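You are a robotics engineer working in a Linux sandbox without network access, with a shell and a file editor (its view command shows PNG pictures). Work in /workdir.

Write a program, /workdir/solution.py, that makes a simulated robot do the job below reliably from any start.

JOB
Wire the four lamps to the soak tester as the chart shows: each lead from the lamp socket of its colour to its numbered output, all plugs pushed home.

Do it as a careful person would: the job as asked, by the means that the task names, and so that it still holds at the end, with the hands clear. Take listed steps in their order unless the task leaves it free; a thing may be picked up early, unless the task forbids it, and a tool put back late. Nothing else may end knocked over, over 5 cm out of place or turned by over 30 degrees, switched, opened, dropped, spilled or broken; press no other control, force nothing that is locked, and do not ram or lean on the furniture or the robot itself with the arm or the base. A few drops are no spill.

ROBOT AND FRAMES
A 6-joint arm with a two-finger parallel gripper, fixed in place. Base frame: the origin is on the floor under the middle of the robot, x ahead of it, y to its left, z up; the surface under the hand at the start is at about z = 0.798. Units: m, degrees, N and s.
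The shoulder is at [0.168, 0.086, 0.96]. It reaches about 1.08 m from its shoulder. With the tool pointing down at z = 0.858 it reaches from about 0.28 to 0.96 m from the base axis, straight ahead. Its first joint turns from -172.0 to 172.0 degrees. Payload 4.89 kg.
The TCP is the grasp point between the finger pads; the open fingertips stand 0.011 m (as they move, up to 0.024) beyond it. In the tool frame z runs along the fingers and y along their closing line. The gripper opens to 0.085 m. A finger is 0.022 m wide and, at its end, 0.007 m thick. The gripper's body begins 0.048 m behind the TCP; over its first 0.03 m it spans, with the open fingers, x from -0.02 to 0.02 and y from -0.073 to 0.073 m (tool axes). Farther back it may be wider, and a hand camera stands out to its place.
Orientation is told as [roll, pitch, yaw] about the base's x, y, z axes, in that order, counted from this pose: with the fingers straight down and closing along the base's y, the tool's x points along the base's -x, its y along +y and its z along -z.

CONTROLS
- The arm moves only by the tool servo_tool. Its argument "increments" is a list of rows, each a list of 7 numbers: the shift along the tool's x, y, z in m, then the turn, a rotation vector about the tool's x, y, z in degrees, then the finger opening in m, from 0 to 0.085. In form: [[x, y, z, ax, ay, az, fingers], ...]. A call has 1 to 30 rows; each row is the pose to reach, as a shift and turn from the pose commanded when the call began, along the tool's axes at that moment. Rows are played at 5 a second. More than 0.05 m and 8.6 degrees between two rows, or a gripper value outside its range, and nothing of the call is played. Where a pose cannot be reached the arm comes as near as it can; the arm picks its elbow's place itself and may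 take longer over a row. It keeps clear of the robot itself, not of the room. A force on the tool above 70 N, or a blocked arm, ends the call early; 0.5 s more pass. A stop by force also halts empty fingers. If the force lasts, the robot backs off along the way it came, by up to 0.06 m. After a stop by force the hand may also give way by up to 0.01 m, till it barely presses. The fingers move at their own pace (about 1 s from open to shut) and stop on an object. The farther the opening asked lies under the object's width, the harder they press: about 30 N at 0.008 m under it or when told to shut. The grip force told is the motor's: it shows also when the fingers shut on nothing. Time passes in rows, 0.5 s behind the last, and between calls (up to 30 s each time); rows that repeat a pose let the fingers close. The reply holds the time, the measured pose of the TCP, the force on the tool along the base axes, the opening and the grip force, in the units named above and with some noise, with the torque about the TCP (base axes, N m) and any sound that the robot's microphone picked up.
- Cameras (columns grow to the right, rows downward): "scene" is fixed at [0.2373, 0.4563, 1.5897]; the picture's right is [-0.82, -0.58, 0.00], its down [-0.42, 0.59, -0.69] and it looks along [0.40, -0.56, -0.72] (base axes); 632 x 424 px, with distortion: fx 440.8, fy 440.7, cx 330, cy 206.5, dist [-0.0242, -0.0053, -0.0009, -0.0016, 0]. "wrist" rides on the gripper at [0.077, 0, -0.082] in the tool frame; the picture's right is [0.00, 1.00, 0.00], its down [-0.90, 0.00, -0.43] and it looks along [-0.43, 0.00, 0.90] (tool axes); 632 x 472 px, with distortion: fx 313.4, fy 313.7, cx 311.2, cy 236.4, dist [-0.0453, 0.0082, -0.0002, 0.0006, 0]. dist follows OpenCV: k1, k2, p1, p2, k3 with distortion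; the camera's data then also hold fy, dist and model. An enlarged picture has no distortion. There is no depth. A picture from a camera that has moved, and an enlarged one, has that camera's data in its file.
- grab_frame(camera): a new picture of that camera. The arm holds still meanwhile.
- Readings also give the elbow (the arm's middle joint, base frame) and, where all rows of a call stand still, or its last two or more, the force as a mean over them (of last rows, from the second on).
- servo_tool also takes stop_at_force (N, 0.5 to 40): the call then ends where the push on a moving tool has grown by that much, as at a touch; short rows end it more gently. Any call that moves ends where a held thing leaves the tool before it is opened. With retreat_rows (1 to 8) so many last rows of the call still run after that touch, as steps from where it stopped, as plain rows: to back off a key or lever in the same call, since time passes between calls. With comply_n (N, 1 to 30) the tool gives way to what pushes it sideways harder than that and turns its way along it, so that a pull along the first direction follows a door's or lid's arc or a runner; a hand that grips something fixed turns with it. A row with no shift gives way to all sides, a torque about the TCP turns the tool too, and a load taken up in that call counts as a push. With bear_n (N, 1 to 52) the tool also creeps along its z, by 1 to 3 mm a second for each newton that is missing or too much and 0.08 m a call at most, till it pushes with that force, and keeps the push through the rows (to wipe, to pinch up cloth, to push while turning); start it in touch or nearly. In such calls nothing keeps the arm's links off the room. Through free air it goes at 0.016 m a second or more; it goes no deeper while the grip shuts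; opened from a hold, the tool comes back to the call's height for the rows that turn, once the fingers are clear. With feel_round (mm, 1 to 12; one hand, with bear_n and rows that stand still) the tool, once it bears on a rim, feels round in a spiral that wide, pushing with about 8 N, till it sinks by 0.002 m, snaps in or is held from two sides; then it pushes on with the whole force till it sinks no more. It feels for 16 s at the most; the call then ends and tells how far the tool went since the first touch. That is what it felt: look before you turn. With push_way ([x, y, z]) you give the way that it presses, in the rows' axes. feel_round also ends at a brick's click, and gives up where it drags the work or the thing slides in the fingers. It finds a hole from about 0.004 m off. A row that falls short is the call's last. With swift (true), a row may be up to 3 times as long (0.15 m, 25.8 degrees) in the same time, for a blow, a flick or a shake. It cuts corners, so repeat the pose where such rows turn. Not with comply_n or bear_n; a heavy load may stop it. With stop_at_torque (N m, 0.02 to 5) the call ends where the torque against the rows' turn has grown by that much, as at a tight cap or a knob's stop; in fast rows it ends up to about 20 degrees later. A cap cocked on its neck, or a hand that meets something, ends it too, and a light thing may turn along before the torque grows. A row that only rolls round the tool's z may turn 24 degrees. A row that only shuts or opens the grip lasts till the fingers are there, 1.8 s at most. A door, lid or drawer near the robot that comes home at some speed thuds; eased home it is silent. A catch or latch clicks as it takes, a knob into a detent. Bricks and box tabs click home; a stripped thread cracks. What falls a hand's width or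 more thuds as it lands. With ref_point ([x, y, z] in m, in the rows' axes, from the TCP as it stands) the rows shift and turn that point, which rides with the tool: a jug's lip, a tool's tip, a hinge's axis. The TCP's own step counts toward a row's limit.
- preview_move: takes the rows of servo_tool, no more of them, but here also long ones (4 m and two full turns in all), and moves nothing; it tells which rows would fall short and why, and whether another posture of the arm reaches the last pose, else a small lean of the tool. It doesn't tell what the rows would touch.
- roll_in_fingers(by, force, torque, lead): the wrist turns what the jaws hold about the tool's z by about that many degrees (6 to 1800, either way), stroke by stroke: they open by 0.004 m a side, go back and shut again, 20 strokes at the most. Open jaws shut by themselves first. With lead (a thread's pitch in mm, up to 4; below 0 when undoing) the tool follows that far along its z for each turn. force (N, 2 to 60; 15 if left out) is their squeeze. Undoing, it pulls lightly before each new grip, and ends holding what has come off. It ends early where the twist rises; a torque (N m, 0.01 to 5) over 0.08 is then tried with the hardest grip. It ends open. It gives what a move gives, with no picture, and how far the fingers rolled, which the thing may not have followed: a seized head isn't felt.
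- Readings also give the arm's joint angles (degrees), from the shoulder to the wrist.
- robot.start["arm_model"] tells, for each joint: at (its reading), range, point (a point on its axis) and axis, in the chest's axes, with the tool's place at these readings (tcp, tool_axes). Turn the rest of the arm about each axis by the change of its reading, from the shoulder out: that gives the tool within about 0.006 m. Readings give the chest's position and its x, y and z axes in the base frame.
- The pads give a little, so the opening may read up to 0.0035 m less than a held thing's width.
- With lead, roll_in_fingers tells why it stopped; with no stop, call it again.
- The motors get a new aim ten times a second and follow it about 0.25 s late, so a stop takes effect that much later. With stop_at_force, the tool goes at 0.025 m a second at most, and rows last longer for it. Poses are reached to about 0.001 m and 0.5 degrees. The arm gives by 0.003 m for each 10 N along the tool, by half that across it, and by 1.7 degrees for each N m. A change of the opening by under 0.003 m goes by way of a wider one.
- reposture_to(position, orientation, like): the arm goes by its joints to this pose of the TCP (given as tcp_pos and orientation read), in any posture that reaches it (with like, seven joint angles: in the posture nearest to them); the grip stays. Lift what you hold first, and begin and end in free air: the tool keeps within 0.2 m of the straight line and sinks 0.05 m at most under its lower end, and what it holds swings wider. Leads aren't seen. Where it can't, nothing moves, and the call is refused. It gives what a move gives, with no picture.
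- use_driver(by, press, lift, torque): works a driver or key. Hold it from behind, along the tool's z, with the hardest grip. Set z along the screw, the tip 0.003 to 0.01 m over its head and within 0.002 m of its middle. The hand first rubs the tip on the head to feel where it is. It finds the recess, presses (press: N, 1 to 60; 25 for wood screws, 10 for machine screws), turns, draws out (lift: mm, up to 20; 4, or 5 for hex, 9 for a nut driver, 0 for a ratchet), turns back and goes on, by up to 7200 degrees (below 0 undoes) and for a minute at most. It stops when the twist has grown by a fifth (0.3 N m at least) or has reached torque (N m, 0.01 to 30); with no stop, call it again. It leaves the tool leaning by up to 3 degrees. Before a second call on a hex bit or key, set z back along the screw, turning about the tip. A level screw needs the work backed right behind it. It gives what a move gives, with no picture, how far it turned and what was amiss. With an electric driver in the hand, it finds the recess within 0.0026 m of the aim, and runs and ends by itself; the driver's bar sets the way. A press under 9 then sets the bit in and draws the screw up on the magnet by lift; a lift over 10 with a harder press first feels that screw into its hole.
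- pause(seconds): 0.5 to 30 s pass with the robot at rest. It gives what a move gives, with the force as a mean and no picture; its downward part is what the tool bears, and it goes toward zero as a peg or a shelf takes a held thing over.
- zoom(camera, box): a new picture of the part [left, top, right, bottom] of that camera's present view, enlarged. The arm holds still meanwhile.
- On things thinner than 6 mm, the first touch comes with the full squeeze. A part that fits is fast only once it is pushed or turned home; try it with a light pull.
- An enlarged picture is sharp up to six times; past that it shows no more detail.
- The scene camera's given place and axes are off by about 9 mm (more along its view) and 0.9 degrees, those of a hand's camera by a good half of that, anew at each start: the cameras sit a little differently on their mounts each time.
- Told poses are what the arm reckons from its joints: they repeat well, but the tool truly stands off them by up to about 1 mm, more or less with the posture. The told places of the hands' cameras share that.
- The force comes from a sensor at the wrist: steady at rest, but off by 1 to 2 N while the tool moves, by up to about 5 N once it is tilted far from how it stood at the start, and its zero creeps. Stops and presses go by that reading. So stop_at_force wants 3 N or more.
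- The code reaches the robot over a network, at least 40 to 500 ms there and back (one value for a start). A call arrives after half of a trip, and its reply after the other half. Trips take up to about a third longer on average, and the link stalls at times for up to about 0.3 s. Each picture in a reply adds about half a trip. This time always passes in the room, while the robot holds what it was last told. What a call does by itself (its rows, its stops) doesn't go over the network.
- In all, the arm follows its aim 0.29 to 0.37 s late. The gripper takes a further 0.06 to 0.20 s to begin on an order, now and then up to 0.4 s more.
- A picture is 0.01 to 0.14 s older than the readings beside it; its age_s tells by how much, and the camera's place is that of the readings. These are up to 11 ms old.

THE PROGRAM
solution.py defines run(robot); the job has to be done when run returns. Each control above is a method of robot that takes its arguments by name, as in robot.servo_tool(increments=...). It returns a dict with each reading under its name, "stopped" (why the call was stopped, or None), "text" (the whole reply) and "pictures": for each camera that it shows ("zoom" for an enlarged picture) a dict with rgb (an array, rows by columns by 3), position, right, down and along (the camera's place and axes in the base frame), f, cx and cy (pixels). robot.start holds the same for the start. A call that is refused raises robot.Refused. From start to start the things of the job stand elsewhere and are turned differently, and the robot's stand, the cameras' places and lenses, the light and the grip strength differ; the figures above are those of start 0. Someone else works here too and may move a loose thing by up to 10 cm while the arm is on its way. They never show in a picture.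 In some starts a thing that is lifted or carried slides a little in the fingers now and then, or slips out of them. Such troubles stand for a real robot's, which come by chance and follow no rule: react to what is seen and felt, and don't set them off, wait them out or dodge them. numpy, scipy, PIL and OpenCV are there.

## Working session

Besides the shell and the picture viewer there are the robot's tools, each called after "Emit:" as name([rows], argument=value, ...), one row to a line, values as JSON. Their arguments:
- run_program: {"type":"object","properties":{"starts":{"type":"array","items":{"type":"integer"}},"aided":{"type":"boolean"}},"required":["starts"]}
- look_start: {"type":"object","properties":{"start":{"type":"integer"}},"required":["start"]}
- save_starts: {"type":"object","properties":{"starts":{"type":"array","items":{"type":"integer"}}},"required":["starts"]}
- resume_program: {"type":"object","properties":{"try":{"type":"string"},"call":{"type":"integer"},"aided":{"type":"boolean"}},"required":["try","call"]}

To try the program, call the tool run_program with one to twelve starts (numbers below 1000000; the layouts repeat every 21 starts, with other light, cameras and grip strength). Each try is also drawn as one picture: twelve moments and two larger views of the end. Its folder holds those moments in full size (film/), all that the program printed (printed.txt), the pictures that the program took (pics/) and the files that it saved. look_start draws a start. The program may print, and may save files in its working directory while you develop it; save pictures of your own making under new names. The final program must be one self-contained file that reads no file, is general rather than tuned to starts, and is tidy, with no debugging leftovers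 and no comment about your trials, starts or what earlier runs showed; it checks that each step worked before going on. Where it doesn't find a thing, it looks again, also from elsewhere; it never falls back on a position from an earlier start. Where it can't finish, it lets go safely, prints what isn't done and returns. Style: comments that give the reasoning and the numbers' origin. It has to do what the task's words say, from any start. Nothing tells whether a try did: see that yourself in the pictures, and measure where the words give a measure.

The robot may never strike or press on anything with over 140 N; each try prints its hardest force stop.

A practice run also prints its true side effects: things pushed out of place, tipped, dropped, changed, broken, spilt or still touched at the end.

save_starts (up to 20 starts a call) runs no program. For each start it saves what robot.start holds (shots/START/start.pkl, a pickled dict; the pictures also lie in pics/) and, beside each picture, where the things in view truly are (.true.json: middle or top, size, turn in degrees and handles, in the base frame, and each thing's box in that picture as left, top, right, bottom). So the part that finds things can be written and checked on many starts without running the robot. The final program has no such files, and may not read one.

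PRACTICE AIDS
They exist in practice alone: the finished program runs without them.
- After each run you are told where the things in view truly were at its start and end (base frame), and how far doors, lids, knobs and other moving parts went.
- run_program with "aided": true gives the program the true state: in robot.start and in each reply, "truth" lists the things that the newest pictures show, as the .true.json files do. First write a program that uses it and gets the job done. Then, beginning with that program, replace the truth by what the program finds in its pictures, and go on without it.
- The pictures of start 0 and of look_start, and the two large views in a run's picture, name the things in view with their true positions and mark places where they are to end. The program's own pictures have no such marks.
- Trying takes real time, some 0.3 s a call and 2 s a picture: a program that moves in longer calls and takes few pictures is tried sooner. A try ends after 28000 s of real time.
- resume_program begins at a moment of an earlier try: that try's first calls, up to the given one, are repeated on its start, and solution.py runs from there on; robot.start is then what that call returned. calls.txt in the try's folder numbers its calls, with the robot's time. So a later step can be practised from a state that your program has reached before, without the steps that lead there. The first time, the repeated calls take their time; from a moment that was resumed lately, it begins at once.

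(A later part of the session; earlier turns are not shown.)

```bash
cd /workdir && cat src/f_plan.py
```

```text
# ---------------------------------------------------------------- planning

# A plug lies flat and goes in upright, so it is gripped at a slant, from behind.  The
# fingers stay behind its front face, and the camera stays clear of the bench both ways.
SLANT, BITE, OPEN = 40.0, 0.0068, 0.028
BACK_OFF = 0.04  # the last look at a plug is taken this far back along the fingers


class Grip:
    """A way to hold a plug.  `back` points from its axis to the camera's side; `bite` is how
    far the fingertips reach past the axis.  With `skew` the closing fingers turn the plug."""

    def __init__(self, plug, back, slant=SLANT, bite=BITE, skew=0.0):
        self.opening = OPEN + 0.0005 * abs(skew)
        pin = turn(back * skew) @ plug.pin
        self.plug = Plug(plug.along(-0.005) + 0.005 * pin, pin)
        cos, sin = np.cos(np.radians(slant)), np.sin(np.radians(slant))
        x, z = pin * sin + back * cos, pin * cos - back * sin
        self.r = np.c_[x, np.cross(z, x), z]
        corner = self.plug.along(PLUG_HALF - 0.003 - 2 * FINGER_HALF * sin) - back * bite
        self.p = corner - self.r @ [-FINGER_HALF, 0, TIP_Z]
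        self.held = self.plug.seen_from(self.p, self.r)
        self.cost = 0.0

    def backed(self, distance):
        return self.p - distance * self.r[:, 2], self.r


# Ways to grip as (cost, roll about the plug, slant, bite, skew), the firmest first.
GRIPS = sorted((abs(roll) / 12 + abs(slant - SLANT) / 6 + (BITE - bite) * 700 + abs(skew) / 9,
                roll, slant, bite, skew)
               for roll in (0, -7, 7, *range(-165, -14, 15), *range(15, 181, 15))
               for slant in (SLANT, 43, 46, 49, 35, 30, 24)
               for bite in (BITE, 0.0058, 0.0048, 0.0038, 0.0028)
               for skew in ((0, -10, 10, -20, 20, -30, 30) if abs(roll) < 10 else (0,)))


def upright(held, heading):
    """Tool axes that point the held plug down, with the fingers along the heading."""
    across = unit(UP - held.pin[2] * held.pin)
    return np.c_[-UP, heading, np.cross(-UP, heading)] @ np.array([held.pin, across, np.cross(held.pin, across)])


class Bench:
    """What stands on the bench, and the moves that keep clear of it."""

    def __init__(self, arm, fixture, chart=None):
        self.arm, self.fixture, self.chart = arm, fixture, chart
        self.seated = set()  # sockets that hold a plug

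    def plug_in(self, socket):
        return Plug(self.fixture.sockets[socket] + PLUG_HALF * UP, -UP)

    def gap(self, p, r, opening, q=None, plugs=(), besides=None):
        """The least distance of the hand, and with q of the wrist too, from the things."""
        balls = hand_balls(round(opening, 3))
        centres, radii = p + balls[:, :3] @ r.T, balls[:, 3]
        if q is not None:
            wrist = self.arm.model.balls(q)
            centres, radii = np.vstack([centres, wrist[:, :3]]), np.r_[radii, wrist[:, 3]]
        distance = self.fixture.distance(centres)
        if self.chart is not None:  # its place is known to a centimetre
            distance = np.minimum(distance, self.chart.distance(centres) - 0.012)
        for plug in [*plugs, *(self.plug_in(s) for s in self.seated - {besides})]:
            distance = np.minimum(distance, segment_distance(centres, plug.along(0.01), plug.along(-0.018)) - PLUG_R)
        return float((distance - radii).min())

    def among_leads(self, p, r):
        """Whether the hand is down where the arches of plugged leads stand."""
        balls = hand_balls(OPEN)
        x, y, z = self.fixture.local(p + balls[:, :3] @ r.T).T
        return any(np.any((np.hypot(x - SOCKETS[s, 0], y - SOCKETS[s, 1]) < 0.06 + balls[:, 3])
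                          & (z < 0.11 + balls[:, 3])) for s in self.seated)

    def passable(self, poses, q, margin):
        """Whether the arm can follow the poses from joint angles q and keep a margin."""
        joints = self.arm.joints_along(poses, q)
        return joints is not None and all(self.gap(p, r, max(OPEN, self.arm.opening), q) >= margin
                                          for (p, r), q in zip(poses, joints))

    def clear(self, stations, point=np.zeros(3), margin=0.003):
        """Whether a path from here can be taken.  Out of a tight place, it need only not get tighter."""
        arm = self.arm
        here = self.gap(arm.aim_p, arm.aim_r, max(OPEN, arm.opening), arm.q)
        poses = arm.rows(stations, point)
        return self.passable(poses, arm.q, min(margin, here - 0.001)) and arm.allows(poses)

    def route(self, p, r):
        """Stations to a pose with an empty hand: up, across and down."""
        arm = self.arm
        if arm.model.solve(p, r) is None:
            return None
        for mind_leads in (True, False):
            for height in (0.06, 0.11, 0.16, 0.22):
                for inward in (0.0, 0.06):  # far out, the arm cannot rise without drawing in
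                    ends = []
                    for place, rot in ((arm.aim_p, arm.aim_r), (p, r)):
                        rise = max(0.0, self.fixture.pose[2] + height - place[2])
                        ends.append((place + rise * UP + min(inward, rise) * level(arm.model.points[0] - place), rot))
                    risen = arm.joints_along(arm.rows(ends[:1]))
                    across = risen and arm.swing(*ends[1], start=ends[0], q=risen[-1])
                    poses = across and arm.rows(across, start=ends[0])
                    if (poses and self.passable(poses, risen[-1], 0.01)
                            and not (mind_leads and any(self.among_leads(*pose) for pose in poses))
                            and self.clear([ends[0], *across, (p, r)], margin=0.001)):
                        return [ends[0], *across, (p, r)]
        return None

    def plugging_axes(self, held, socket):
        """Tool axes for pushing the held plug into a socket, or None.  At a lamp socket the
        hand leans over the lamps.  At the tester it leans along the row, towards the outputs
        that are still free, so that the cord can trail off sideways to the lamps."""
        for degrees in (0, -12, 12, -25, 25, -40, 40) if socket < 8 else (-68, -60, -76, -50, -84, -40, -25, 0):
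            r = upright(held, self.fixture.heading(degrees))
            p = self.fixture.sockets[socket] - PIN * UP - r @ held.tip
            q = self.arm.model.solve(p, r)
            if (q is not None and self.gap(p, r, OPEN, q, besides=socket) > 0.001
                    and self.arm.model.follow(q, p - 0.06 * r[:, 2], r) is not None):
                return r
        return None

    def grips(self, plug, socket, plugs=(), cords=np.zeros((0, 3))):
        """The grips on a plug that can be made and suit the socket, the best first.
        `plugs` and the points on `cords` are things that the fingers must not land on."""
        top = UP - plug.pin[2] * plug.pin
        top = unit(top) if np.linalg.norm(top) > 0.2 else unit(np.cross(plug.pin, self.fixture.y))
        cords = cords[np.linalg.norm(cords - plug.centre, axis=1) < 0.04]
        suits, reached = {}, {}
        for cost, roll, slant, bite, skew in GRIPS:
            if abs(roll) > 50 and abs(plug.pin[2]) < 0.5:
                continue
            grip = Grip(plug, turn(plug.pin * roll) @ top, slant, bite, skew)
            if not (reached.get((roll, slant, skew), True) and suits.get((slant, bite), True)):
                continue
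            x, y, z = ((cords - grip.p) @ grip.r).T
            if np.any((np.abs(x) < FINGER_HALF + CORD_R) & (z < TIP_Z + CORD_R)
                      & (np.abs(y) < grip.opening / 2 + 0.0085)):
                continue
            # 1.4 mm at the round model of a fingertip is 0.6 mm at its true corner.
            if any(self.gap(*grip.backed(d), grip.opening, None, plugs) < 0.0014
                   for d in (0.0, 0.012, 0.025, BACK_OFF)):
                continue
            grip.q = self.arm.model.solve(grip.p, grip.r)
            reached[roll, slant, skew] = (
                grip.q is not None and self.gap(grip.p, grip.r, grip.opening, grip.q, plugs) > 0
                and self.arm.joints_along([grip.backed(BACK_OFF), (grip.p + 0.03 * UP, grip.r)], grip.q) is not None)
            if (slant, bite) not in suits:
                suits[slant, bite] = self.plugging_axes(grip.held, socket) is not None
            if reached[roll, slant, skew] and suits[slant, bite]:
                grip.cost = cost
                yield grip

    def pinch(self, points, cords):
        """The tool pose that takes a cord from above at the first of the points where there is
        room, or None.  `cords` holds the points of all cords nearby, this one too."""
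        for point in points:
            near = cords[np.linalg.norm(cords - point, axis=1) < 0.009] * [1, 1, 0]
            if len(near) < 5:
                continue
            along = level(np.linalg.svd(near - near.mean(0), full_matrices=False)[2][0])
            across = np.cross(UP, along)
            x, y = np.abs((cords - point) @ np.c_[along, across]).T
            if np.any((x < FINGER_HALF + CORD_R) & (y > 0.006) & (y < OPEN / 2 + 0.009)):
                continue
            options = []
            for r in (np.c_[along, -across, -UP], np.c_[-along, across, -UP]):
                # The tips go as deep as they can: for a cord that lies flat, down to the surface.
                for bite in (0.012, 0.009, 0.006, 0.004, 0.0025):
                    p = point + (TIP_Z - bite) * UP
                    if min(self.gap(p, r, opening) for opening in (OPEN, 0.015, 0.004)) > -0.0007:
                        q = self.arm.model.solve(p, r)
                        if q is not None and self.arm.model.follow(q, p + 0.06 * UP, r) is not None:
                            options.append((abs(q[5]), p, r))
                        break
            if options:
                return min(options, key=lambda option: option[0])[1:]
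        return None
```

```bash
cd /workdir && sed -n 1,330p src/g_job.py
```

```text
# ---------------------------------------------------------------- the job

class Job:
    """Each lead goes into the tester first.  On the way there its other end is laid
    on top of a lamp, where it is then picked up for the lamp's socket."""

    # Height of a carried plug over the sockets: the lead hangs 0.24 m down from it.
    CARRY_Z = 0.30
    # Where the free end is let down, as x and as y from the middle of the lamp before the
    # output: well away from the gaps between the lamps.  Later tries take other places.
    LANDINGS = ((-0.11, -0.015), (-0.10, -0.025), (-0.115, 0.02), (-0.09, -0.02), (-0.125, -0.02), (-0.10, 0.025))

    def __init__(self, robot):
        self.arm = Arm(robot)
        self.camera = Camera(robot, self.arm)
        self.start = robot.start
        self.mishaps = (Trouble, robot.Refused)
        self.bench = self.fixture = None
        self.wiring = {}      # tester socket -> lamp socket
        self.held = None      # the gripped plug, in tool axes
        self.strayed = False  # whether a lead may have been left on the lamps
        self.misses = []      # places of plugs that could not be picked up
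        self.stuck = False    # whether a plugged lead's free end lies where it cannot be had

    def colour(self, socket):
        return COLOURS[self.wiring.get(socket, socket) % 2]

    # ---- getting about

    def go(self, stations, point=np.zeros(3), step=Arm.ROW_M):
        if not self.bench.clear(stations, point):
            raise Trouble("the way is not clear")
        self.arm.move(stations, point, step)

    def travel(self, p, r):
        stations = self.bench.route(p, r)
        if stations is None:
            raise Trouble("no clear way to the next place")
        self.arm.move(stations, rest=1)

    def aim(self, target, heading, slant, distance):
        """Point the camera at a place, from as near the wanted side as the arm allows."""
        self.arm.opening = 0.0  # shut fingers hide least, and hook no cord
        for turned, steeper in ((0, 0), (25, 0), (-25, 0), (0, 12), (0, -12), (50, 0), (-50, 0), (90, 0), (-90, 0)):
            stations = self.bench.route(*self.camera.pose_for(
                target, self.fixture.heading(heading + turned), slant + steeper, distance))
            if stations is not None:
                return self.arm.move(stations, rest=1)
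        raise Trouble("no clear way to a viewpoint")

    def picture(self, target, heading, slant, distance, radius):
        self.aim(target, heading, slant, distance)
        return self.camera.zoom(target, radius)

    def withdraw(self):
        """Open, and draw the fingers back along themselves so that they hook no cord."""
        arm = self.arm
        arm.grip(max(OPEN, arm.opening))
        self.held = None
        back = -arm.aim_r[:, 2]
        for offset in (0.08 * back, 0.05 * back, 0.025 * back + 0.03 * UP, 0.04 * UP):
            stations = [(arm.aim_p + offset, arm.aim_r)]
            if self.bench.clear(stations, margin=-0.001):
                return arm.move(stations, step=0.025)

    # ---- finding the fixture and reading the chart

    def sight_fixture(self):
        """The fixture's rough place, from the first pictures or from a look round."""
        arm, height = self.arm, 0.798  # the height that the task gives
        scene = self.start["pictures"]["scene"]
        views = [self.camera.look(), View(scene, colour_cast(scene))]
        fixture = max((find_fixture(view, height) for view in views), key=lambda found: found[1])[0]
        shoulder = arm.model.points[0]
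        for bearing in (0, -45, -90, 0, 45, 90):
            heading = turn(UP * bearing)[:, 0]
            target = np.r_[(shoulder + 0.55 * heading)[:2], height]
            stations = fixture is None and arm.swing(*self.camera.pose_for(target, heading, 20, 0.5))
            if stations and arm.allows(arm.rows(stations)):
                arm.move(stations, rest=1)
                fixture = find_fixture(self.camera.look(), height)[0]
        if fixture is None:
            raise Trouble("the lamp board is not in sight")
        return fixture

    def place(self, fixture):
        self.bench = self.bench or Bench(self.arm, fixture)
        self.fixture = self.bench.fixture = fixture

    def survey(self, aside):
        """Measure the fixture's place and the camera's mounting error, and read the chart.
        All viewpoints are turned by `aside` degrees."""
        self.place(self.sight_fixture())
        # A part of the row can be mistaken for its neighbour, so all eight rings must show.
        for slant in (12, 28, 40):
            self.aim(self.fixture.at([0.04, 0, 0]), aside, slant, 0.42)
            views = [self.camera.look()]
            fixture, rings = find_fixture(views[0], self.fixture.pose[2])
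            if fixture is not None:
                self.place(fixture)
            if rings == 8:
                break
        else:
            raise Trouble("the row of lamp sockets is not all in sight")
        for heading, slant, distance in ((-90, 12, 0.42), (-75, 45, 0.19), (0, 45, 0.36)):
            self.aim(self.fixture.at([0.06, 0, 0]), heading + aside, slant, distance)
            views.append(self.camera.look())
        fixture, mount_error, misfit = calibrate(views, self.fixture, self.camera.mount_error)
        if misfit > 0.5:
            raise Trouble("the pictures of the sockets disagree")
        self.place(fixture)
        self.camera.mount_error = mount_error
        self.read(views[-1])

    def read(self, plate_view):
        middle = self.fixture.at([0.21, -0.04, 0.03])
        for heading, slant, radius in ((0, 38, 0.21), (0, 28, 0.3), (-20, 35, 0.25), (20, 35, 0.25)):
            chart_view = self.picture(middle, heading, slant, 0.46, radius)
            for plate in (plate_view, chart_view):
                try:
                    self.bench.chart, outputs = read_chart(chart_view, plate, self.fixture)
                except Trouble as trouble:
                    print(f"Reading the chart: {trouble}.")
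                    continue
                self.wiring = {output: lamp for lamp, output in enumerate(outputs)}
                return
        raise Trouble("the chart cannot be read")

    # ---- picking up

    def seated_plugs(self):
        return [self.bench.plug_in(socket) for socket in self.bench.seated]

    def loose_things(self, view, colour):
        """The loose plugs of a colour in a picture, all loose plugs, and the cords."""
        seated = self.seated_plugs()
        found = {c: [settle(plug, view, self.fixture) for plug in find_plugs(view, c, self.fixture, seated)]
                 for c in COLOURS}
        plugs = found["orange"] + found["blue"]
        return found[colour], plugs, cord_points(view, self.fixture, plugs + seated)

    def best_grip(self, plug, socket, plugs=(), cords=np.zeros((0, 3))):
        others = [other for other in plugs if np.linalg.norm(other.centre - plug.centre) > 0.012]
        return next(self.bench.grips(plug, socket, others, cords), None)

    def missed(self, plug):
        """How often a pick went wrong at this place."""
        return sum(np.linalg.norm(place - plug.centre) < 0.01 for place in self.misses)

    def pick(self, grip, socket, side_view=None):
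        """Look again from just before the grip, in case the plug was moved, and take it.
        On the lamps a side view adds the plug's height; there its own cord, which rises
        behind it, would seem to lie in the way, so only the table's cords are minded."""
        arm, colour = self.arm, self.colour(socket)
        self.misses.append(grip.plug.centre)
        arm.opening = grip.opening
        self.travel(*grip.backed(BACK_OFF))
        for _ in range(3):
            view = self.camera.zoom(grip.plug.centre, 0.04)
            mine, plugs, cords = self.loose_things(view, colour)
            plug = min(mine, key=lambda p: np.linalg.norm(p.centre - grip.plug.centre), default=None)
            if side_view is not None:
                fits = [fit_plug([view, side_view], colour, guess, reach=0.004) for guess in (grip.plug, plug) if guess]
                both = max(fits, key=lambda fit: fit.support)
                plug, cords = both if both.support > 0.65 else plug, cords[:0]
            log("pick sees", _show(plug), truth_near(grip.plug.centre))  # DEV
            if plug is None or np.linalg.norm(plug.centre - grip.plug.centre) > 0.025:
                raise Trouble(f"the {colour} plug is not where it was")
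            last, grip = grip, self.best_grip(plug, socket, plugs, cords)
            if grip is None:
                raise Trouble(f"there is no room for the fingers at the {colour} plug")
            arm.opening = grip.opening
            if np.linalg.norm(turn_of(last.r.T @ grip.r)) > 30:
                self.travel(*grip.backed(BACK_OFF))
            elif np.linalg.norm(grip.plug.centre - last.plug.centre) > 0.012:
                self.go([grip.backed(BACK_OFF)], step=0.02)
            else:
                break
        if not self.take(grip):
            raise Trouble(f"the fingers shut to {arm.width * 1000:.1f} mm, which is no plug")
        self.misses.pop()

    def close_at(self, p, r):
        """Go in along the fingers to a pose just ahead and shut them; gives the pose reached."""
        arm = self.arm
        arm.move([(p - 0.02 * r[:, 2], r)], step=0.02, rest=1)
        free, sag = arm.force, arm.aim_p - arm.p
        arm.move([(p + sag, r)], step=0.008, rest=2)
        if np.linalg.norm(arm.force - free) > 7:
            raise Trouble("the fingers landed on something")
        reached = arm.p, arm.r
        arm.grip(0.0)
        log("closed", arm.width, arm.force - free)  # DEV
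        return reached

    def take(self, grip):
        """Make a grip from just behind it; whether the fingers then hold a plug."""
        held = grip.plug.seen_from(*self.close_at(grip.p, grip.r))
        if self.has_plug():
            # The fingers centre the plug and line it up, so only its place in their plane counts.
            self.held = Plug(held.centre * [1, 0, 1], held.pin * [1, 0, 1])
        return self.has_plug()

    def has_plug(self):
        return abs(self.arm.width - 2 * PLUG_R + 0.0005) < 0.0022  # the pads give a little

    def has_anything(self):
        return self.arm.width > 0.0008

    # ---- finding a loose lead

    def table_places(self, colour):
        """Places beside the fixture to look for loose leads, the colour's usual side first."""
        side = 1 if colour == "orange" else -1
        return [self.fixture.at([0, side * y, TABLE_Z]) for y in (0.36, 0.48, -0.36, -0.48)]

    def look_at_table(self, place):
        self.aim(place, 90 * np.sign(self.fixture.local(place)[1]), 18, 0.35)
        return self.camera.look()

    def fetch_from_table(self, socket):
        """Take a lead that lies beside the fixture by one of its plugs; False if there is none to take."""
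        colour, local = self.colour(socket), self.fixture.local
        for place in self.table_places(colour):
            mine, plugs, cords = self.loose_things(self.look_at_table(place), colour)
            grips = [self.best_grip(plug, socket, plugs, cords) for plug in mine
                     if abs(local(plug.centre)[1]) > 0.24 and self.missed(plug) < 2]
            log("table", [(_show(g.plug), round(g.cost, 1)) if g else None for g in grips])  # DEV
            if any(grips):
                # The nearest lead goes first, so that no lead is dragged across another.
                self.pick(min(filter(None, grips), key=lambda grip: (
                    grip.cost + 15 * abs(local(grip.plug.centre)[1]) + 5 * self.missed(grip.plug))), socket)
                return True
        return False

    def plugs_on_lamps(self, colour, y):
        """The loose plugs that lie on top of the fixture about this y, the nearest first, each
        with its two pictures.  One from above finds a plug; one from the side tells its height."""
        fixture = self.fixture
        place = fixture.at([-0.07, y, STRIP_Z])
        top = self.picture(place, 0, 10, 0.33, 0.15)
        log("top", truth_of(colour))  # DEV
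        sockets = [self.bench.plug_in(s) for s in self.bench.seated | set(range(8))]
        lines = []
        for pixel, half_width in thick_spots(top, colour):
            ray = top.rays(pixel)[0]
            line = top.p + ray * (fixture.pose[2] + np.arange(0.0, 0.035, 0.003)[:, None] - top.p[2]) / ray[2]
            x, y, _ = fixture.local(line[5])
            if (half_width > 0.6 * PLUG_R * top.scale(line[5]) and x < 0.11 and abs(y) < 0.245
                    and not in_line(top, ray, sockets, 0.02)):
                lines.append(line)
        for line in sorted(lines, key=lambda line: np.linalg.norm(line[5] - place))[:3]:
            side = self.picture(line[5], -110, 45, 0.21, 0.07)
            plug = plug_at([top, side], colour, line)
            log("side", _show(plug))  # DEV
            if plug is not None:
                yield plug, (top, side)

    def fetch_from_lamps(self, socket):
        """Take a lead that was left on the lamps by a plug, or else move it to the table."""
        colour = self.colour(socket)
        for y in (0.12, -0.12):
            for plug, (top, side) in self.plugs_on_lamps(colour, y):
                grip = self.missed(plug) < 2 and self.best_grip(plug, socket)
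                if grip:
                    self.pick(grip, socket, side)
                    return True
        for y in (0.12, -0.12):
            if self.lay_out(colour, self.fixture.at([-0.1, y, STRIP_Z])):
                break
        return False

    def fetch(self, socket):
        """Take a loose lead of the socket's colour by one of its plugs."""
        if (self.strayed and self.fetch_from_lamps(socket)) or self.fetch_from_table(socket):
            self.strayed = False
            return
        self.strayed, colour = True, self.colour(socket)
        if any(self.lay_out(colour, place) for place in self.table_places(colour)):
            raise Trouble(f"a {colour} lead had to be moved by its cord first")
        raise Trouble(f"no loose {colour} lead can be had")

    # ---- moving a lead by its cord

    def find_pinch(self, views, colour, near, within):
        """The pose that pinches a cord of this colour as near as can be to one of some places."""
        cords = {c: low_cords(*views, c, self.fixture) for c in COLOURS}
        x, y, _ = self.fixture.local(cords[colour]).T
        # Cords among the sockets belong to leads that are plugged in.
        points = cords[colour][(x > -0.215) & ((x < -0.03) | (np.abs(y) > 0.26))]
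        distance = np.linalg.norm(points[:, None] - np.array(near), axis=2).min(1)
        order = [i for i in np.argsort(distance)[::3] if distance[i] < within]
        log("cords", len(cords[colour]), len(order))  # DEV
        return self.bench.pinch(points[order], np.vstack(list(cords.values())))

    def pinch(self, p, r):
        self.arm.opening = OPEN
        self.travel(p + 0.06 * UP, r)
        self.close_at(p, r)
        if not self.has_anything():
            raise Trouble("the fingers missed the cord")
        self.held = Plug([0, 0, TIP_Z], [1, 0, 0])

    def lay_out(self, colour, place):
        """Lift the lead at a place by its cord and lay it along a free lane of the table,
        where its plugs can be gripped.  False if there is no cord to be had."""
        fixture = self.fixture
        views = [self.picture(place, heading, slant, 0.33, 0.16) for heading, slant in ((0, 10), (-90, 35))]
        ends = [plug.along(-0.04) for plug in self.loose_things(views[0], colour)[0]]
        pose = self.find_pinch(views, colour, ends or [place], 0.3)
        if pose is None:
            return False
        table = self.table_places(colour)[0]
        x, y, _ = fixture.local(self.loose_things(self.look_at_table(table), colour)[2]).T
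        lanes = np.sign(fixture.local(table)[1]) * np.arange(0.33, 0.45, 0.01)
        lane = max(lanes, key=lambda lane: np.abs(y[x < 0.2] - lane).min(initial=0.05))
        self.pinch(*pose)
        # The lead may hang at its full length, 0.3 m, from the pinch.
        self.hoist(fixture.at([-0.09, lane, self.CARRY_Z + 0.03]), pose[1])
        self.arm.rest(4.0)
        paths = [[(fixture.at([-0.09, lane, TABLE_Z + 0.29]), pose[1]), (fixture.at([x, lane, TABLE_Z + 0.012]), pose[1])]
                 for x in (0.16, 0.1, 0.04, -0.02)]
        self.go(next((path for path in paths if self.bench.clear(path, self.held.centre)), paths[-1]),
                self.held.centre, step=0.02)
        self.withdraw()
        return True

    def nudge(self, plug, views, anchor):
```

```bash
cd /workdir && sed -n 330,645p src/g_job.py
```

```text
    def nudge(self, plug, views, anchor):
        """Lift a plug out of the hollow between two lamps by its cord and put it on a lamp.
        False if the cord cannot be had."""
        fixture = self.fixture
        pose = self.find_pinch(views, self.colour(anchor), [plug.along(-0.028)], 0.045)
        if pose is None:
            return False
        (p, r), (x, y, z) = pose, fixture.local(plug.centre)
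        # The cord draws the plug to where it would lie by itself, straight before the anchor.
        wish = (2 * y + SOCKETS[anchor, 1]) / 3
        target = fixture.at([np.clip(x, -0.11, -0.09), min(
            (lamp + side for lamp in LAMP_Y for side in (0.018, -0.018)), key=lambda y: abs(y - wish)), z])
        end = p + target - plug.centre
        end[2] = max(p[2], fixture.pose[2] + STRIP_Z + TIP_Z) + 0.004
        rise = UP * (0.012 + 0.4 * np.linalg.norm((p - plug.centre)[:2]))  # the plug droops
        self.pinch(p, r)
        self.go([(np.r_[p[:2], end[2]] + rise, r), (end + rise, r), (end, r)], step=0.01)
        self.withdraw()
        return True

    # ---- laying the free end

    def lay(self, socket, tries):
        """Lift the lead clear, let its free end down on a lamp, and go on to the socket."""
        arm, fixture, centre = self.arm, self.fixture, self.held.centre
        x, aside = self.LANDINGS[tries % len(self.LANDINGS)]
        target = fixture.at([x, min(LAMP_Y, key=lambda y: abs(y - SOCKETS[socket, 1])) + aside, STRIP_Z])
        final = self.plugging_axes(socket)
        heading = level(final[:, 2])

        def leaning(degrees):
            return turn(np.cross(UP, heading) * degrees) @ final

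        # With the plug's back leaning 30 degrees, the cord falls clear of the hand, and the
        # free plug hangs in the camera's view, about this far from the held one.
        hang = 0.058 * heading - 0.21 * UP
        self.hoist(np.r_[(target - hang)[:2], fixture.pose[2] + self.CARRY_Z], leaning(30))
        arm.rest(8.0)  # the swing takes this long to die away
        if not self.has_plug():
            raise Trouble("the plug has slipped")
        down = target + (PLUG_HALF + PIN - 0.003) * UP - self.hanging(self.colour(socket), hang)
        arm.glide([down + 0.02 * UP, down], centre, step=0.012)
        # The hand then circles down about the standing plug, which tips over after it.  On a
        # wider circle the cord would drag the plug along; on a tighter one it would push it away.
        end = fixture.sockets[socket] + 0.06 * UP
        first = unit(down - target)
        sweep = turn_of(turn_onto(first, unit(end - target)))
        self.go([(target + radius * turn(sweep * share) @ first, leaning(lean))
                 for share, radius, lean in ((0.25, 0.197, 30), (0.5, 0.187, 30), (0.75, 0.193, 15))]
                + [(end, final)], centre, step=0.02)

    def hoist(self, above, r):
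        """Raise the held lead until it hangs free, then take it across to a place."""
        arm, fixture, centre = self.arm, self.fixture, self.held.centre
        start = (arm.aim_p + 0.03 * UP, arm.aim_r)
        q = arm.joints_along([start])
        y, z = fixture.local(arm.aim_p)[1], fixture.local(above)[2]
        for x in (-0.09, -0.04, 0.02) if q else ():
            for inward in (0.0, 0.5, 1.0):  # it must hang before it comes to the board's edge
                top = fixture.at([x, y - inward * (y - np.clip(y, -0.29, 0.29)), z])
                rising = arm.swing(top - r @ centre, r, start, q[0])
                if rising and self.bench.clear([start, *rising, (above - r @ centre, r)]):
                    arm.move([(*start, 0.015), *rising], step=0.03)
                    return arm.glide([above], centre)
        raise Trouble("no clear way to lift the lead")

    def hanging(self, colour, hang):
        """Where the free plug hangs, from the held one; `hang` if it is not to be seen."""
        held = self.held.placed(self.arm.p, self.arm.r).centre
        view = self.camera.zoom(held + hang, 0.06)
        sockets = [self.bench.plug_in(socket) for socket in range(16)]
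        for pixel, half_width in sorted(thick_spots(view, colour), key=lambda spot: -spot[1]):
            ray = view.rays(pixel)[0]
            guess = view.p + ray * (held[2] + hang[2] - view.p[2]) / ray[2]
            if (0.7 < half_width / (PLUG_R * view.scale(guess)) < 1.3 and not in_line(view, ray, sockets)
                    and np.linalg.norm(guess - held - hang) < 0.05):
                plug = fit_plug([view], colour, Plug(guess, -UP), reach=0.005, slack=(0.004, 5.0))
                return (plug.centre if plug.support > 0.6 else guess) - held
        return hang

    def carry_to(self, socket, anchor):
        """Take the second end to its socket, over the arches of the leads already there."""
        arm, r = self.arm, self.plugging_axes(socket)
        here, mouth = self.held.placed(arm.aim_p, arm.aim_r).centre, self.fixture.sockets[socket]
        slack = here + 0.03 * UP + 0.015 * level(self.fixture.sockets[anchor] - here)
        top = mouth + 0.11 * UP - 0.03 * level(r[:, 2])
        self.go([(slack, arm.aim_r, 0.015), (top, r), (mouth + 0.07 * UP, r)], self.held.centre, step=0.025)

    # ---- plugging in

    def plugging_axes(self, socket):
        r = self.bench.plugging_axes(self.held, socket)
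        if r is None:
            raise Trouble("the plug sits badly in the fingers")
        return r

    def line_up(self, socket):
        """Hover over the socket and measure the plug in the fingers.  Gives the socket's
        place, corrected sideways by the same picture, and the tool axes."""
        arm, mouth = self.arm, self.fixture.sockets[socket]
        for _ in range(4):
            r = self.plugging_axes(socket)
            arm.move([(mouth + 0.015 * UP, r)], self.held.tip, step=0.015, rest=2)
            view = self.camera.zoom(mouth + 0.022 * UP, 0.04)
            seen = fit_held(view, self.colour(socket), self.held.placed(arm.p, arm.r)) if self.has_plug() else None
            if seen is None:
                raise Trouble("the plug is not seen between the pads")
            seen, across = seen.seen_from(arm.p, arm.r), np.cross([0, 1, 0], self.held.pin)
            depth, tilt = (seen.tip - self.held.tip) @ across, np.degrees(np.arcsin(seen.pin @ across))
            log("held: slide %.1f depth %.1f y %.1f tilt %.1f" % ((seen.tip - self.held.tip) @ self.held.pin * 1e3, depth * 1e3, seen.centre[1] * 1e3, tilt))  # DEV
            if abs(depth) < 0.0015 and abs(tilt) < 4:  # within the picture's doubt
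                self.held = Plug(seen.centre - across * ((seen.centre - self.held.centre) @ across), self.held.pin)
                break
            self.held = Plug(seen.centre, seen.pin * [1, 0, 1])
        ring = find_ring(view, socket, mouth, 0.004)
        log("ring", None if ring is None else (ring - mouth) @ np.c_[level(r[:, 2]), r[:, 1]] * 1e3)  # DEV
        if ring is None:  # then the fingers' middle is the better guide
            self.held = Plug(self.held.centre * [1, 0, 1], self.held.pin)
            return mouth, r
        return mouth + r[:, 1] * ((ring - mouth) @ r[:, 1]), r

    def push(self, mouth, r, depth):
        """Aim the pin this deep into a socket; gives the depth reached.  The arm yields by
        about 0.45 mm for each newton, so the aim sets the force."""
        arm = self.arm
        poses = arm.rows([(mouth - depth * UP, r)], self.held.tip, 0.003)
        if not arm.play(poses + poses[-1:] * 2) and not self.has_plug():
            raise Trouble(f"the plug left the fingers: {arm.stopped}")
        log("push", round(depth * 1e3, 1), (self.held.placed(arm.p, arm.r).tip - mouth) @ np.c_[level(r[:, 2]), r[:, 1], UP] * 1e3, arm.force)  # DEV
        return mouth[2] - self.held.placed(arm.p, arm.r).tip[2]

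    def plug_in(self, socket):
        arm = self.arm
        mouth, r = self.line_up(socket)
        snaps = arm.sounds["snap"]
        # The picture tells least along the fingers' heading, so the pin tries that way first.
        for ahead, aside in ((0, 0), (2, 0), (-2, 0), (0, 2), (0, -2), (4, 0), (-4, 0),
                             (2, 2), (-2, -2), (2, -2), (-2, 2), (6, 0), (-6, 0)):
            aim = mouth + (ahead * level(r[:, 2]) + aside * r[:, 1]) * 1e-3
            lifted = np.r_[(arm.aim_p + arm.aim_r @ self.held.tip)[:2], mouth[2] + 0.003]
            arm.move([(lifted, r), (aim + 0.003 * UP, r)], self.held.tip, step=0.008)
            # The socket's face stops the pin within 1 mm; its mouth lets it in under about 6 N.
            depth = self.push(aim, r, 0.0045)
            if depth > 0.0026 or (depth > 0.001 and self.push(aim, r, 0.007) > 0.003):
                break
        else:
            raise Trouble("the pin does not find the socket")
        # The plug snaps home under about 12 N.
        for depth in (0.0155, 0.019, 0.022):
            self.push(aim, r, depth)
            if arm.sounds["snap"] > snaps:
                break
        else:
            raise Trouble("the plug does not snap home")
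        self.bench.seated.add(socket)
        self.push(aim, r, PIN + 0.0005)  # ease off, so that the opening hand does not spring
        self.withdraw()

    def unplug(self, socket):
        """Take hold of a seated plug and pull it out."""
        arm, plug = self.arm, self.bench.plug_in(socket)
        for slant in (SLANT, 35, 30):
            r = self.bench.plugging_axes(Grip(plug, self.fixture.x, slant).held, socket)
            if r is not None:
                break
        else:
            raise Trouble("there is no room to pull the plug")
        grip = Grip(plug, -level(r[:, 2]), slant)
        arm.opening = grip.opening
        self.travel(*grip.backed(BACK_OFF))
        if self.take(grip) or arm.width < PLUG_R:
            self.bench.seated.discard(socket)
        if self.held is None:
            raise Trouble("the fingers found no plug in the socket")
        pops = arm.sounds["pop"]
        arm.play(arm.rows([(arm.aim_p + 0.025 * UP, arm.aim_r)], step=0.005))
        popped, arm.sounds["pop"] = arm.sounds["pop"] > pops, pops  # this pop is meant
        if not self.has_plug():
            if not popped:
                self.bench.seated.add(socket)
            raise Trouble("the plug slipped from the fingers")

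    # ---- mishaps

    def set_down(self):
        """Lower what the fingers hold onto the table or the nearest lamp, to be gripped afresh."""
        arm, fixture = self.arm, self.fixture
        x, y, z = fixture.local(arm.aim_p)
        if abs(y) > 0.26:
            place = fixture.at([np.clip(x, -0.12, 0.15), np.sign(y) * max(abs(y), 0.32), TABLE_Z])
        else:
            place = fixture.at([-0.095, min(STRIP_Y, key=lambda strip: abs(strip - y)), STRIP_Z])
        # 8 mm to spare, as the plug may have turned in the fingers.
        grips = [Grip(Plug(place + (PLUG_R + 0.008) * UP, fixture.heading(h)), UP) for h in range(0, 360, 30)]
        risen = (arm.aim_p + max(0.03, 0.1 - z) * UP, arm.aim_r)
        for grip in sorted(grips, key=lambda grip: np.linalg.norm(turn_of(arm.aim_r.T @ grip.r))):
            for stations in ([risen, (grip.p + 0.07 * UP, grip.r), (grip.p, grip.r)], [(grip.p, grip.r)]):
                if self.bench.clear(stations):
                    return arm.move(stations, step=0.025, rest=1)

    def recover(self):
        """After a mishap, get the hand empty and clear."""
        self.arm.rest(0.5)
        if self.held is not None:
            self.strayed = True
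            try:
                if self.has_anything():
                    self.set_down()
            except self.mishaps as trouble:
                print(f"Setting the lead down: {trouble}.")
        self.withdraw()

    def attempt(self, what, step, *arguments):
        """Run a step; after a mishap in it, tell so and make ready for the next try."""
        try:
            step(*arguments)
            return True
        except self.mishaps as trouble:
            print(f"{what}: {trouble}.")
        try:
            if self.bench is not None:
                self.recover()
        except self.mishaps as trouble:
            print(f"Drawing back: {trouble}.")
        return False

    # ---- the order of work

    def first_end(self, output, anchor, tries):
        """Put a lead into the output, with its free end laid ready.  The lead is a loose one,
        or the one in socket `anchor`, whose free end cannot be had as it lies."""
        if anchor is None:
            self.fetch(output)
        else:
            self.unplug(anchor)
        self.lay(output, tries)
        self.plug_in(output)

    def second_end(self, anchor, socket):
        """Put the free end of the lead in socket `anchor` into its own socket."""
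        for _ in range(3):
            for plug, views in self.plugs_on_lamps(self.colour(socket), SOCKETS[anchor, 1]):
                if np.linalg.norm(plug.centre - self.fixture.sockets[anchor]) < CORD_LENGTH:
                    break
            else:
                break
            grip = self.missed(plug) < 2 and self.best_grip(plug, socket)
            if grip:
                self.pick(grip, socket, views[1])
                self.carry_to(socket, anchor)
                return self.plug_in(socket)
            if not self.nudge(plug, views, anchor):
                break
        self.stuck = True
        raise Trouble("the free end cannot be gripped where it lies")

    def wire(self, output):
        """Connect one output to its lamp socket, from whatever state its lead is in."""
        lamp, seated, what = self.wiring[output], self.bench.seated, f"Output {output - 7}"
        layings, fumbles, self.stuck = 0, 0, False
        for _ in range(24):
            if self.arm.sounds.pop("pop", 0):  # some plug was pulled out by its cord
                self.attempt("Checking the plugs", self.inspect)
            anchor = next((socket for socket in (output, lamp) if socket in seated), None)
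            if output in seated and lamp in seated:
                self.strayed = False
                return
            if anchor is None or self.stuck or fumbles >= 4:
                self.attempt(what, self.first_end, output, anchor, layings)
                layings, fumbles, self.stuck = layings + 1, 0, False
            else:
                self.attempt(what, self.second_end, anchor, output + lamp - anchor)
                fumbles += 1

    def inspect(self):
        """Look whether all plugs are still home.  One that is seen so from no side is put in anew."""
        doubtful = set(self.bench.seated)
        for heading, slant in ((0, 45), (-30, 40), (30, 40), (0, 28), (-60, 45), (60, 45)):
            for y in LAMP_Y:
                near = {socket for socket in doubtful if abs(SOCKETS[socket, 1] - y) < PITCH}
                if near:
                    view = self.picture(self.fixture.at([0.04, y, 0.025]), heading, slant, 0.27, 0.065)
                    doubtful -= {s for s in near if stands_home(view, self.colour(s), self.fixture.sockets[s])}
                    log("inspect", heading, slant, y, near & doubtful)  # DEV
        for socket in doubtful:
            self.attempt("A plug that is not seen to be home", self.replug, socket)

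    def replug(self, socket):
        self.unplug(socket)
        self.plug_in(socket)

    def unwired(self):
        return [output for output, lamp in self.wiring.items() if not {output, lamp} <= self.bench.seated]

    def work(self):
        if not any(self.attempt("Finding the fixture and the chart", self.survey, aside) for aside in (0, 15, -15, 0)):
            return
        for _ in range(3):
            # From the last output to the first, so that the hand has the free ones to lean over.
            for output in sorted(self.unwired(), reverse=True):
                self.wire(output)
            if self.attempt("Checking the plugs", self.inspect) and not self.unwired():
                break
        self.attempt("Leaving", self.aim, self.fixture.at([0.04, 0, 0]), 0, 30, 0.42)


def run(robot):
    job = Job(robot)
    job.work()
    if not job.wiring:
        print("Not done: the lamp board or the chart could not be made out, so nothing was wired.")
    for output in job.unwired():
        lamp = job.wiring[output]
        print(f"Not done: lamp {'ABCD'[lamp // 2]}, {job.colour(lamp)} lead, to output {output - 7}.")
    if job.wiring and not job.unwired():
        print("All eight leads are plugged in as the chart shows.")
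```

```bash
cd /workdir && cat src/d_plug.py
```

```text
# ---------------------------------------------------------------- plugs in pictures

class Plug:
    """A plug's centre and the direction of its pin; `support` is the share of
    its outline that a picture confirmed."""

    def __init__(self, centre, pin, support=0.0):
        self.centre, self.pin, self.support = np.array(centre, float), unit(pin), support

    def along(self, distance):
        return self.centre + self.pin * distance

    @property
    def tip(self):
        return self.along(PLUG_HALF + PIN)

    def seen_from(self, p, r):
        """The plug in the axes of a frame."""
        return Plug(r.T @ (self.centre - p), r.T @ self.pin, self.support)

    def placed(self, p, r):
        return Plug(p + r @ self.centre, r @ self.pin, self.support)


def outline(plug, eye):
    """Points on the outline of the plug's coloured part as seen from the eye, a
    direction along the outline and one out of it at each, and the part they are on."""
    sight = eye - plug.centre
    axial = sight @ plug.pin
    near = unit(sight - axial * plug.pin)
    side = np.cross(plug.pin, near)
    graze = np.arccos(min(0.9, PLUG_R / (sight @ near)))
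    points, tangents, outward, parts = [], [], [], []
    for part, sign in enumerate((-1, 1)):
        out = near * np.cos(graze) + sign * side * np.sin(graze)
        for s in np.linspace(-0.85, 0.85, 16) * PLUG_HALF:
            points.append(plug.along(s) + PLUG_R * out)
            tangents.append(plug.pin), outward.append(out), parts.append(part)
    # At an end that faces the eye the far rim is the outline, less what the pin or
    # sleeve hides; at the other end it is the near rim.
    for part, sign, hidden in ((2, 1, 0.0036), (3, -1, 0.0054)):
        facing = sign * axial > PLUG_HALF
        for lateral in np.linspace(-0.88, 0.88, 14):
            if not facing or abs(lateral) * PLUG_R > hidden:
                depth = np.sqrt(1 - lateral ** 2) * (-1 if facing else 1)
                points.append(plug.along(sign * PLUG_HALF) + PLUG_R * (near * depth + side * lateral))
                tangents.append(side * depth - near * lateral)
                outward.append(sign * plug.pin + 0.3 * (near * depth + side * lateral))
                parts.append(part)
    return np.array(points), np.array(tangents), np.array(outward), np.array(parts)


def fit_plug(views, colour, plug, reach=0.003, slack=(0.006, 12.0)):
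    """Move a guess of the plug until its outline lies on the colour's edges in the
    pictures.  `reach` is how far edges are sought; `slack` (m, degrees) is the doubt
    in the guess, which holds what the pictures cannot tell."""
    first = plug
    sideways = unit(np.cross(plug.pin, np.eye(3)[np.abs(plug.pin).argmin()]))
    tilts = np.array([sideways, np.cross(plug.pin, sideways)])
    # Pictures from different postures disagree by up to 1 mm, and a white lamp eats into the
    # outline.  So each may shift and widen it a little, unless it is the only one.
    own_doubts = [5e-4, 5e-4, 3e-4] if len(views) > 1 else [1e-6] * 3
    doubts = [slack[0]] * 3 + [np.radians(slack[1])] * 2 + own_doubts * len(views)
    prior, x = np.diag(1 / np.array(doubts)), np.zeros(len(doubts))
    for span in np.geomspace(reach, 0.0007, 6):
        plug = Plug(first.centre + x[:3], first.pin + x[3:5] @ tilts)
        design, errors, found, scatter = [], [], [], []
        for view, own in zip(views, np.eye(len(views))):
            points, tangents, outward, parts = outline(plug, view.p)
            pixels, scale = view.project(points), view.scale(plug.centre)
            normals = unit(view.project(points + 1e-4 * tangents) - pixels)[:, ::-1] * [1, -1]
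            normals *= np.sign(((view.project(points + 1e-4 * outward) - pixels) * normals).sum(1))[:, None]
            offsets = np.linspace(-1, 1, 31) * max(span * scale, 3.0)
            own_rates = np.kron(own, np.c_[normals, np.ones(len(normals))]) * scale
            steps = (own_rates @ x[5:])[:, None] + offsets
            profiles = view.read(colour, pixels[:, None] + normals[:, None] * steps[..., None])
            edge, fall = falling_edge(np.nan_to_num(profiles), offsets)
            good = (fall > 0.1) & np.isfinite(profiles).all(1) & (profiles[:, :16].max(1) > PURE[colour])
            lever = (points - plug.centre) @ plug.pin
            moves = [np.tile(axis, (len(points), 1)) for axis in np.eye(3)] + [np.outer(lever, t) for t in tilts]
            rates = np.array([((view.project(points + 1e-4 * m) - pixels) * normals).sum(1) / 1e-4 for m in moves]).T
            rates = np.c_[rates, own_rates]
            noise = 0.5 + 6e-5 * scale  # pixels: the grain, and the plug's rounded edges
            design.append(rates[good] / noise), errors.append(edge[good] / noise)
            scatter.append(np.full(good.sum(), max(1.0, 0.3 * span * scale / noise)))
            close = good & (np.abs(edge) < 2 * noise)
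            found.append([close[parts == part].mean() for part in range(4)])
        design, errors, scatter = np.vstack(design), np.concatenate(errors), np.concatenate(scatter)
        step = np.zeros(len(x))
        for _ in range(4):
            weight = 1 / np.sqrt(1 + ((errors - design @ step) / scatter) ** 2) / scatter
            step = np.linalg.lstsq(np.vstack([design * weight[:, None], prior]),
                                   np.r_[errors * weight, -prior @ x], rcond=None)[0]
        x = x + step
    return Plug(first.centre + x[:3], first.pin + x[3:5] @ tilts, float(np.mean(found)))


def fit_held(view, colour, plug):
    """The gripped plug, which may have slid or turned between the pads; None if it is not
    to be seen.  The pads shade its sides, so its two ends are used: their places tell the
    slide, their distance apart the depth, and the curves of their rims the tilt."""
    near = unit(np.cross(plug.pin, np.cross(view.p - plug.centre, plug.pin)))
    side = np.cross(plug.pin, near)
    steps = np.linspace(-0.032, 0.032, 321)
    line = plug.centre + PLUG_R * near + steps[:, None] * plug.pin
    purity = np.median([view.sample(colour, line + t * side, 0.0) for t in (-0.002, 0, 0.002)], axis=0)
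    # In the hand's shadow the colour is less pure than in the open.
    runs, _ = label(purity > np.clip(0.5 * np.percentile(purity, 80), 0.08, 0.8 * PURE[colour]))
    body = steps[runs == 1 + np.bincount(runs, minlength=2)[1:].argmax()]
    if not 0.017 < len(body) * 2e-4 < 0.033:
        return None
    plug = Plug(plug.along(body.mean()), plug.pin)
    offsets = np.linspace(-0.002, 0.002, 61)
    flanks = [falling_edge(np.mean([view.sample(colour, plug.along(s) + sign * side * (PLUG_R + offsets[:, None]), 0.0)
                                    for s in (-0.0118, 0.011, 0.0118)], axis=0), offsets)[0] for sign in (1, -1)]
    plug = Plug(plug.centre + side * (flanks[0] - flanks[1]) / 2, plug.pin)
    lateral = np.linspace(-0.85, 0.85, 11)[:, None]

    def rims(x):
        centre, pin = plug.along(x[0]) + x[1] * near, turn(side * x[2]) @ plug.pin
        arc = np.cross(side, pin) * np.sqrt(1 - lateral ** 2)
        # The colour seems to reach 0.2 mm past each end.  The eye sees the far rim of a face
        # that is turned to it; at the back, the foot of the sleeve (radius 4.75 mm) hides that.
        front, back = (centre + sign * (PLUG_HALF + 0.0002) * pin for sign in (1, -1))
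        facing = (view.p - back) @ pin < 0
        return view.project(np.vstack([
            front + PLUG_R * (side * lateral - arc * np.sign((view.p - front) @ pin)),
            back + 0.00475 * side * lateral + (0.00475 * arc if facing else np.cross(side, pin) * np.sqrt(
                PLUG_R ** 2 - (0.00475 * lateral) ** 2))]))

    x, scale = np.zeros(3), view.scale(plug.centre)
    ahead = unit(view.project(plug.tip) - view.project(plug.centre)) * np.repeat([1, -1], 11)[:, None]
    for span in (0.004, 0.0015):
        offsets = np.linspace(-span, span, 61) * scale
        edge, fall = falling_edge(view.read(colour, rims(x)[:, None] + ahead[:, None] * offsets[:, None], 0.0), offsets)
        seen = rims(x) + ahead * edge[:, None]
        x = least_squares(lambda x: np.r_[((rims(x) - seen) * ahead).sum(1) * (fall > 0.05) / (1.2e-4 * scale),
                                          x[1] / 0.003, x[2] / 8], x, loss="soft_l1", x_scale=[1e-3, 1e-3, 3]).x
    return Plug(plug.along(x[0]) + x[1] * near, turn(side * x[2]) @ plug.pin)


def likeness(view, colour, centres, pins):
    """How much the picture looks like a plug at each centre and pin direction:
    colour on the body and none beside it, a dark sleeve, then the cord.  1 is best."""
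    side = unit(np.cross(pins, view.p - centres) + 1e-9)

    def spots(places):
        s, t = np.array(places).T[:, None, :, None] * 1e-3
        return centres[:, None] + pins[:, None] * s + side[:, None] * t

    def coloured(places):
        return np.clip(view.sample(colour, spots(places), 0.0) / PURE[colour] * 2 - 1.5, 0, 1)

    body = [(s, t) for s in (-10, -5, 0, 5, 10) for t in (-5.5, 0, 5.5)]
    beside = [(s, t) for s in (-9, 0, 9) for t in (-10, 10)] + [(19, -5), (19, 5), (20, 0)]
    sleeve = [(-19, 0), (-21, 0)]
    dark = view.sample("grey", spots(sleeve), 255.0).mean(1) / (view.sample("grey", spots(body), 0.0).mean(1) + 1)
    cord = coloured([(-28, t) for t in (-3, -1.5, 0, 1.5, 3)]).max(1)
    return (0.6 * coloured(body).mean(1) - 0.5 * coloured(beside).mean(1) - 0.15 * coloured(sleeve).mean(1)
            + 0.3 * np.clip((0.8 - dark) / 0.3, 0, 1) + 0.1 * cord)


PIN_TRIES = np.array([[np.cos(a) * np.cos(dip), np.sin(a) * np.cos(dip), -np.sin(dip)]
                      for dip, count in ((0, 36), (0.5, 24), (1.0, 16), (1.4, 6), (-0.5, 16))
                      for a in np.arange(count) * 2 * np.pi / count])


def thick_spots(view, colour):
    """The middles of coloured patches thicker than a cord, and their half-widths."""
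    depth = cv2.distanceTransform(view.mask(colour), cv2.DIST_L2, cv2.DIST_MASK_PRECISE)
    peaks = (depth >= cv2.dilate(depth, np.ones((7, 7))) - 0.5) & (depth >= 3.0)
    count, labels, _, centres = cv2.connectedComponentsWithStats(peaks.astype(np.uint8))
    return [(centres[i], float(depth[labels == i].max())) for i in range(1, count)]


def plug_at(views, colour, guesses):
    """The plug that best explains the pictures near one of the guessed centres, or None."""

    def alike(centres, pins):
        return np.mean([likeness(view, colour, centres, pins) for view in views], axis=0)

    def best_of(places):
        centres, pins = np.repeat(places, len(PIN_TRIES), axis=0), np.tile(PIN_TRIES, (len(places), 1))
        scores = alike(centres, pins) - 0.06 * np.abs(pins[:, 2])  # of two that look alike, the flatter one
        return Plug(centres[scores.argmax()], pins[scores.argmax()], scores.max())

    pin = best_of(guesses).pin
    plug = best_of(np.array([c + pin * s for c in guesses for s in np.linspace(-0.006, 0.006, 7)]))
    if plug.support < 0.5:
        return None
    plug = fit_plug(views, colour, fit_plug(views, colour, plug))
    return plug if plug.support > 0.5 and alike(plug.centre[None], plug.pin[None])[0] > 0.62 else None


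def in_line(view, ray, plugs, within=0.012):
    return any(np.linalg.norm(np.cross(plug.centre - view.p, ray)) < within for plug in plugs)


def find_plugs(view, colour, fixture, known=()):
    """The plugs of a colour that lie on or near the table and the fixture, but for the known ones."""
    plugs = []
    for pixel, half_width in sorted(thick_spots(view, colour), key=lambda spot: -spot[1]):
        ray = view.rays(pixel)[0]
        rest = fixture.resting_place(view.p, ray, PLUG_R)
        ratio = half_width / (PLUG_R * view.scale(rest))
        if not 0.68 < ratio < 1.6 or in_line(view, ray, [*plugs, *known]):
            continue
        # One that looks too large for that place is nearer, held up by its cord.
        guesses = [rest] + [view.p + (rest - view.p) / ratio] * int(ratio > 1.08)
        plug = plug_at([view], colour, np.array(guesses))
        if plug is not None:
            plugs.append(plug)
    return plugs


def settle(plug, view, fixture):
    """One picture tells a plug's height poorly.  If it is about to be lying flat on the
    surface under it, slide it along the line of sight until it does."""
    ray = unit(plug.centre - view.p)
    centre = fixture.resting_place(view.p, ray, PLUG_R)
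    surface = fixture.height(centre)
    centre = view.p + ray * (surface + PLUG_R - view.p[2]) / ray[2]
    pin = unit(plug.pin - ray * plug.pin[2] / ray[2])
    distance = np.linalg.norm(centre - view.p)
    doubt = 1.2 / (2 * PLUG_R * view.scale(centre))  # a little over a pixel of the plug's width
    flat = np.all(fixture.height([centre + 0.006 * pin, centre - 0.008 * pin]) == surface)
    if flat and np.linalg.norm(centre - plug.centre) < 0.0015 + doubt * distance and abs(plug.pin[2]) < 0.14 + 4 * doubt:
        return Plug(centre, pin, plug.support)
    return plug


def stands_home(view, colour, mouth):
    """Whether a plug is seen to be home in the socket.  Then its colour ends 26 mm over the
    socket and the black sleeve begins; a plug that has not snapped in stands 4 mm higher."""
    near = level(view.p - mouth)
    side = np.cross(UP, near)

    def spots(radius, heights):
        return np.array([mouth + radius * (near * np.cos(a) + side * np.sin(a)) + z * UP
                         for z in heights for a in (-0.5, 0.0, 0.5)])

    body, sleeve = spots(PLUG_R, (0.020, 0.022, 0.024)), spots(0.00475, (0.028, 0.0295))
    dark = view.sample("grey", sleeve, 255.0) < 0.75 * np.median(view.sample("grey", body, 0.0))
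    return (np.mean(view.sample(colour, body, 0.0) > 0.8 * PURE[colour]) > 0.7
            and np.mean(dark & (view.sample(colour, sleeve, 1.0) < 0.8 * PURE[colour])) > 0.6)


# ---------------------------------------------------------------- cords in pictures

def cord_points(view, fixture, plugs):
    """Points of all that is coloured but these plugs, taken to be cords lying flat."""
    mask = np.max([view.mask(colour, 0.8) for colour in COLOURS], axis=0)
    for plug in plugs:
        hull = cv2.convexHull(view.project(outline(plug, view.p)[0]).round().astype(np.int32))
        cv2.fillPoly(mask, [hull], 0)
        cv2.polylines(mask, [hull], True, 0, int(4 + 0.003 * view.scale(plug.centre)))
    step = max(1, int(0.001 * view.scale(view.p + 0.2 * view.r[:, 2])))
    pixels = np.argwhere(mask[::step, ::step])[:, ::-1] * step
    if not len(pixels):
        return np.zeros((0, 3))
    rays = view.rays(pixels)
    rays = rays[rays[:, 2] < -0.3]
    points = np.zeros_like(rays)
    for surface in fixture.pose[2] + np.array([TABLE_Z, RIM_Z, STRIP_Z]):  # the highest hit counts
        hits = view.p + rays * (surface + CORD_R - view.p[2]) / rays[:, 2:]
        lands = fixture.height(hits) > surface - 0.004
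        points[lands] = hits[lands]
    return points


def low_cords(view, other, colour, fixture):
    """Points along the cords of a colour that lie on the bench or up to 25 mm over it.  Each
    is the lowest place on a ray of the one picture that has the colour in the other too."""
    scale = view.scale(fixture.resting_place(view.p, view.r[:, 2], CORD_R))
    depth = cv2.distanceTransform(view.mask(colour, 0.8), cv2.DIST_L2, cv2.DIST_MASK_PRECISE)
    thin = cv2.dilate(depth, np.ones((int(0.008 * scale) | 1,) * 2)) < 1.8 * CORD_R * scale  # no plug or ring
    middle = (depth > 0) & (depth >= cv2.dilate(depth, np.ones((3, 3))) - 0.3) & thin
    if not middle.any():
        return np.zeros((0, 3))
    rays = view.rays(np.argwhere(middle)[::2, ::-1])
    heights = fixture.pose[2] + np.arange(TABLE_Z + CORD_R, 0.04, 0.001)
    points = view.p + rays[:, None] * ((heights - view.p[2]) / np.minimum(rays[:, 2:], -0.2))[..., None]
    distance = np.array([fixture.distance(ray) for ray in points])
    covered = np.maximum.accumulate(distance[:, ::-1] < 0.001, axis=1)[:, ::-1]
    agree = (other.sample(colour, points, 0.0) > 0.8 * PURE[colour]) & ~covered & (distance < 0.025)
    return points[np.arange(len(points)), agree.argmax(1)][agree.any(1)]
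```

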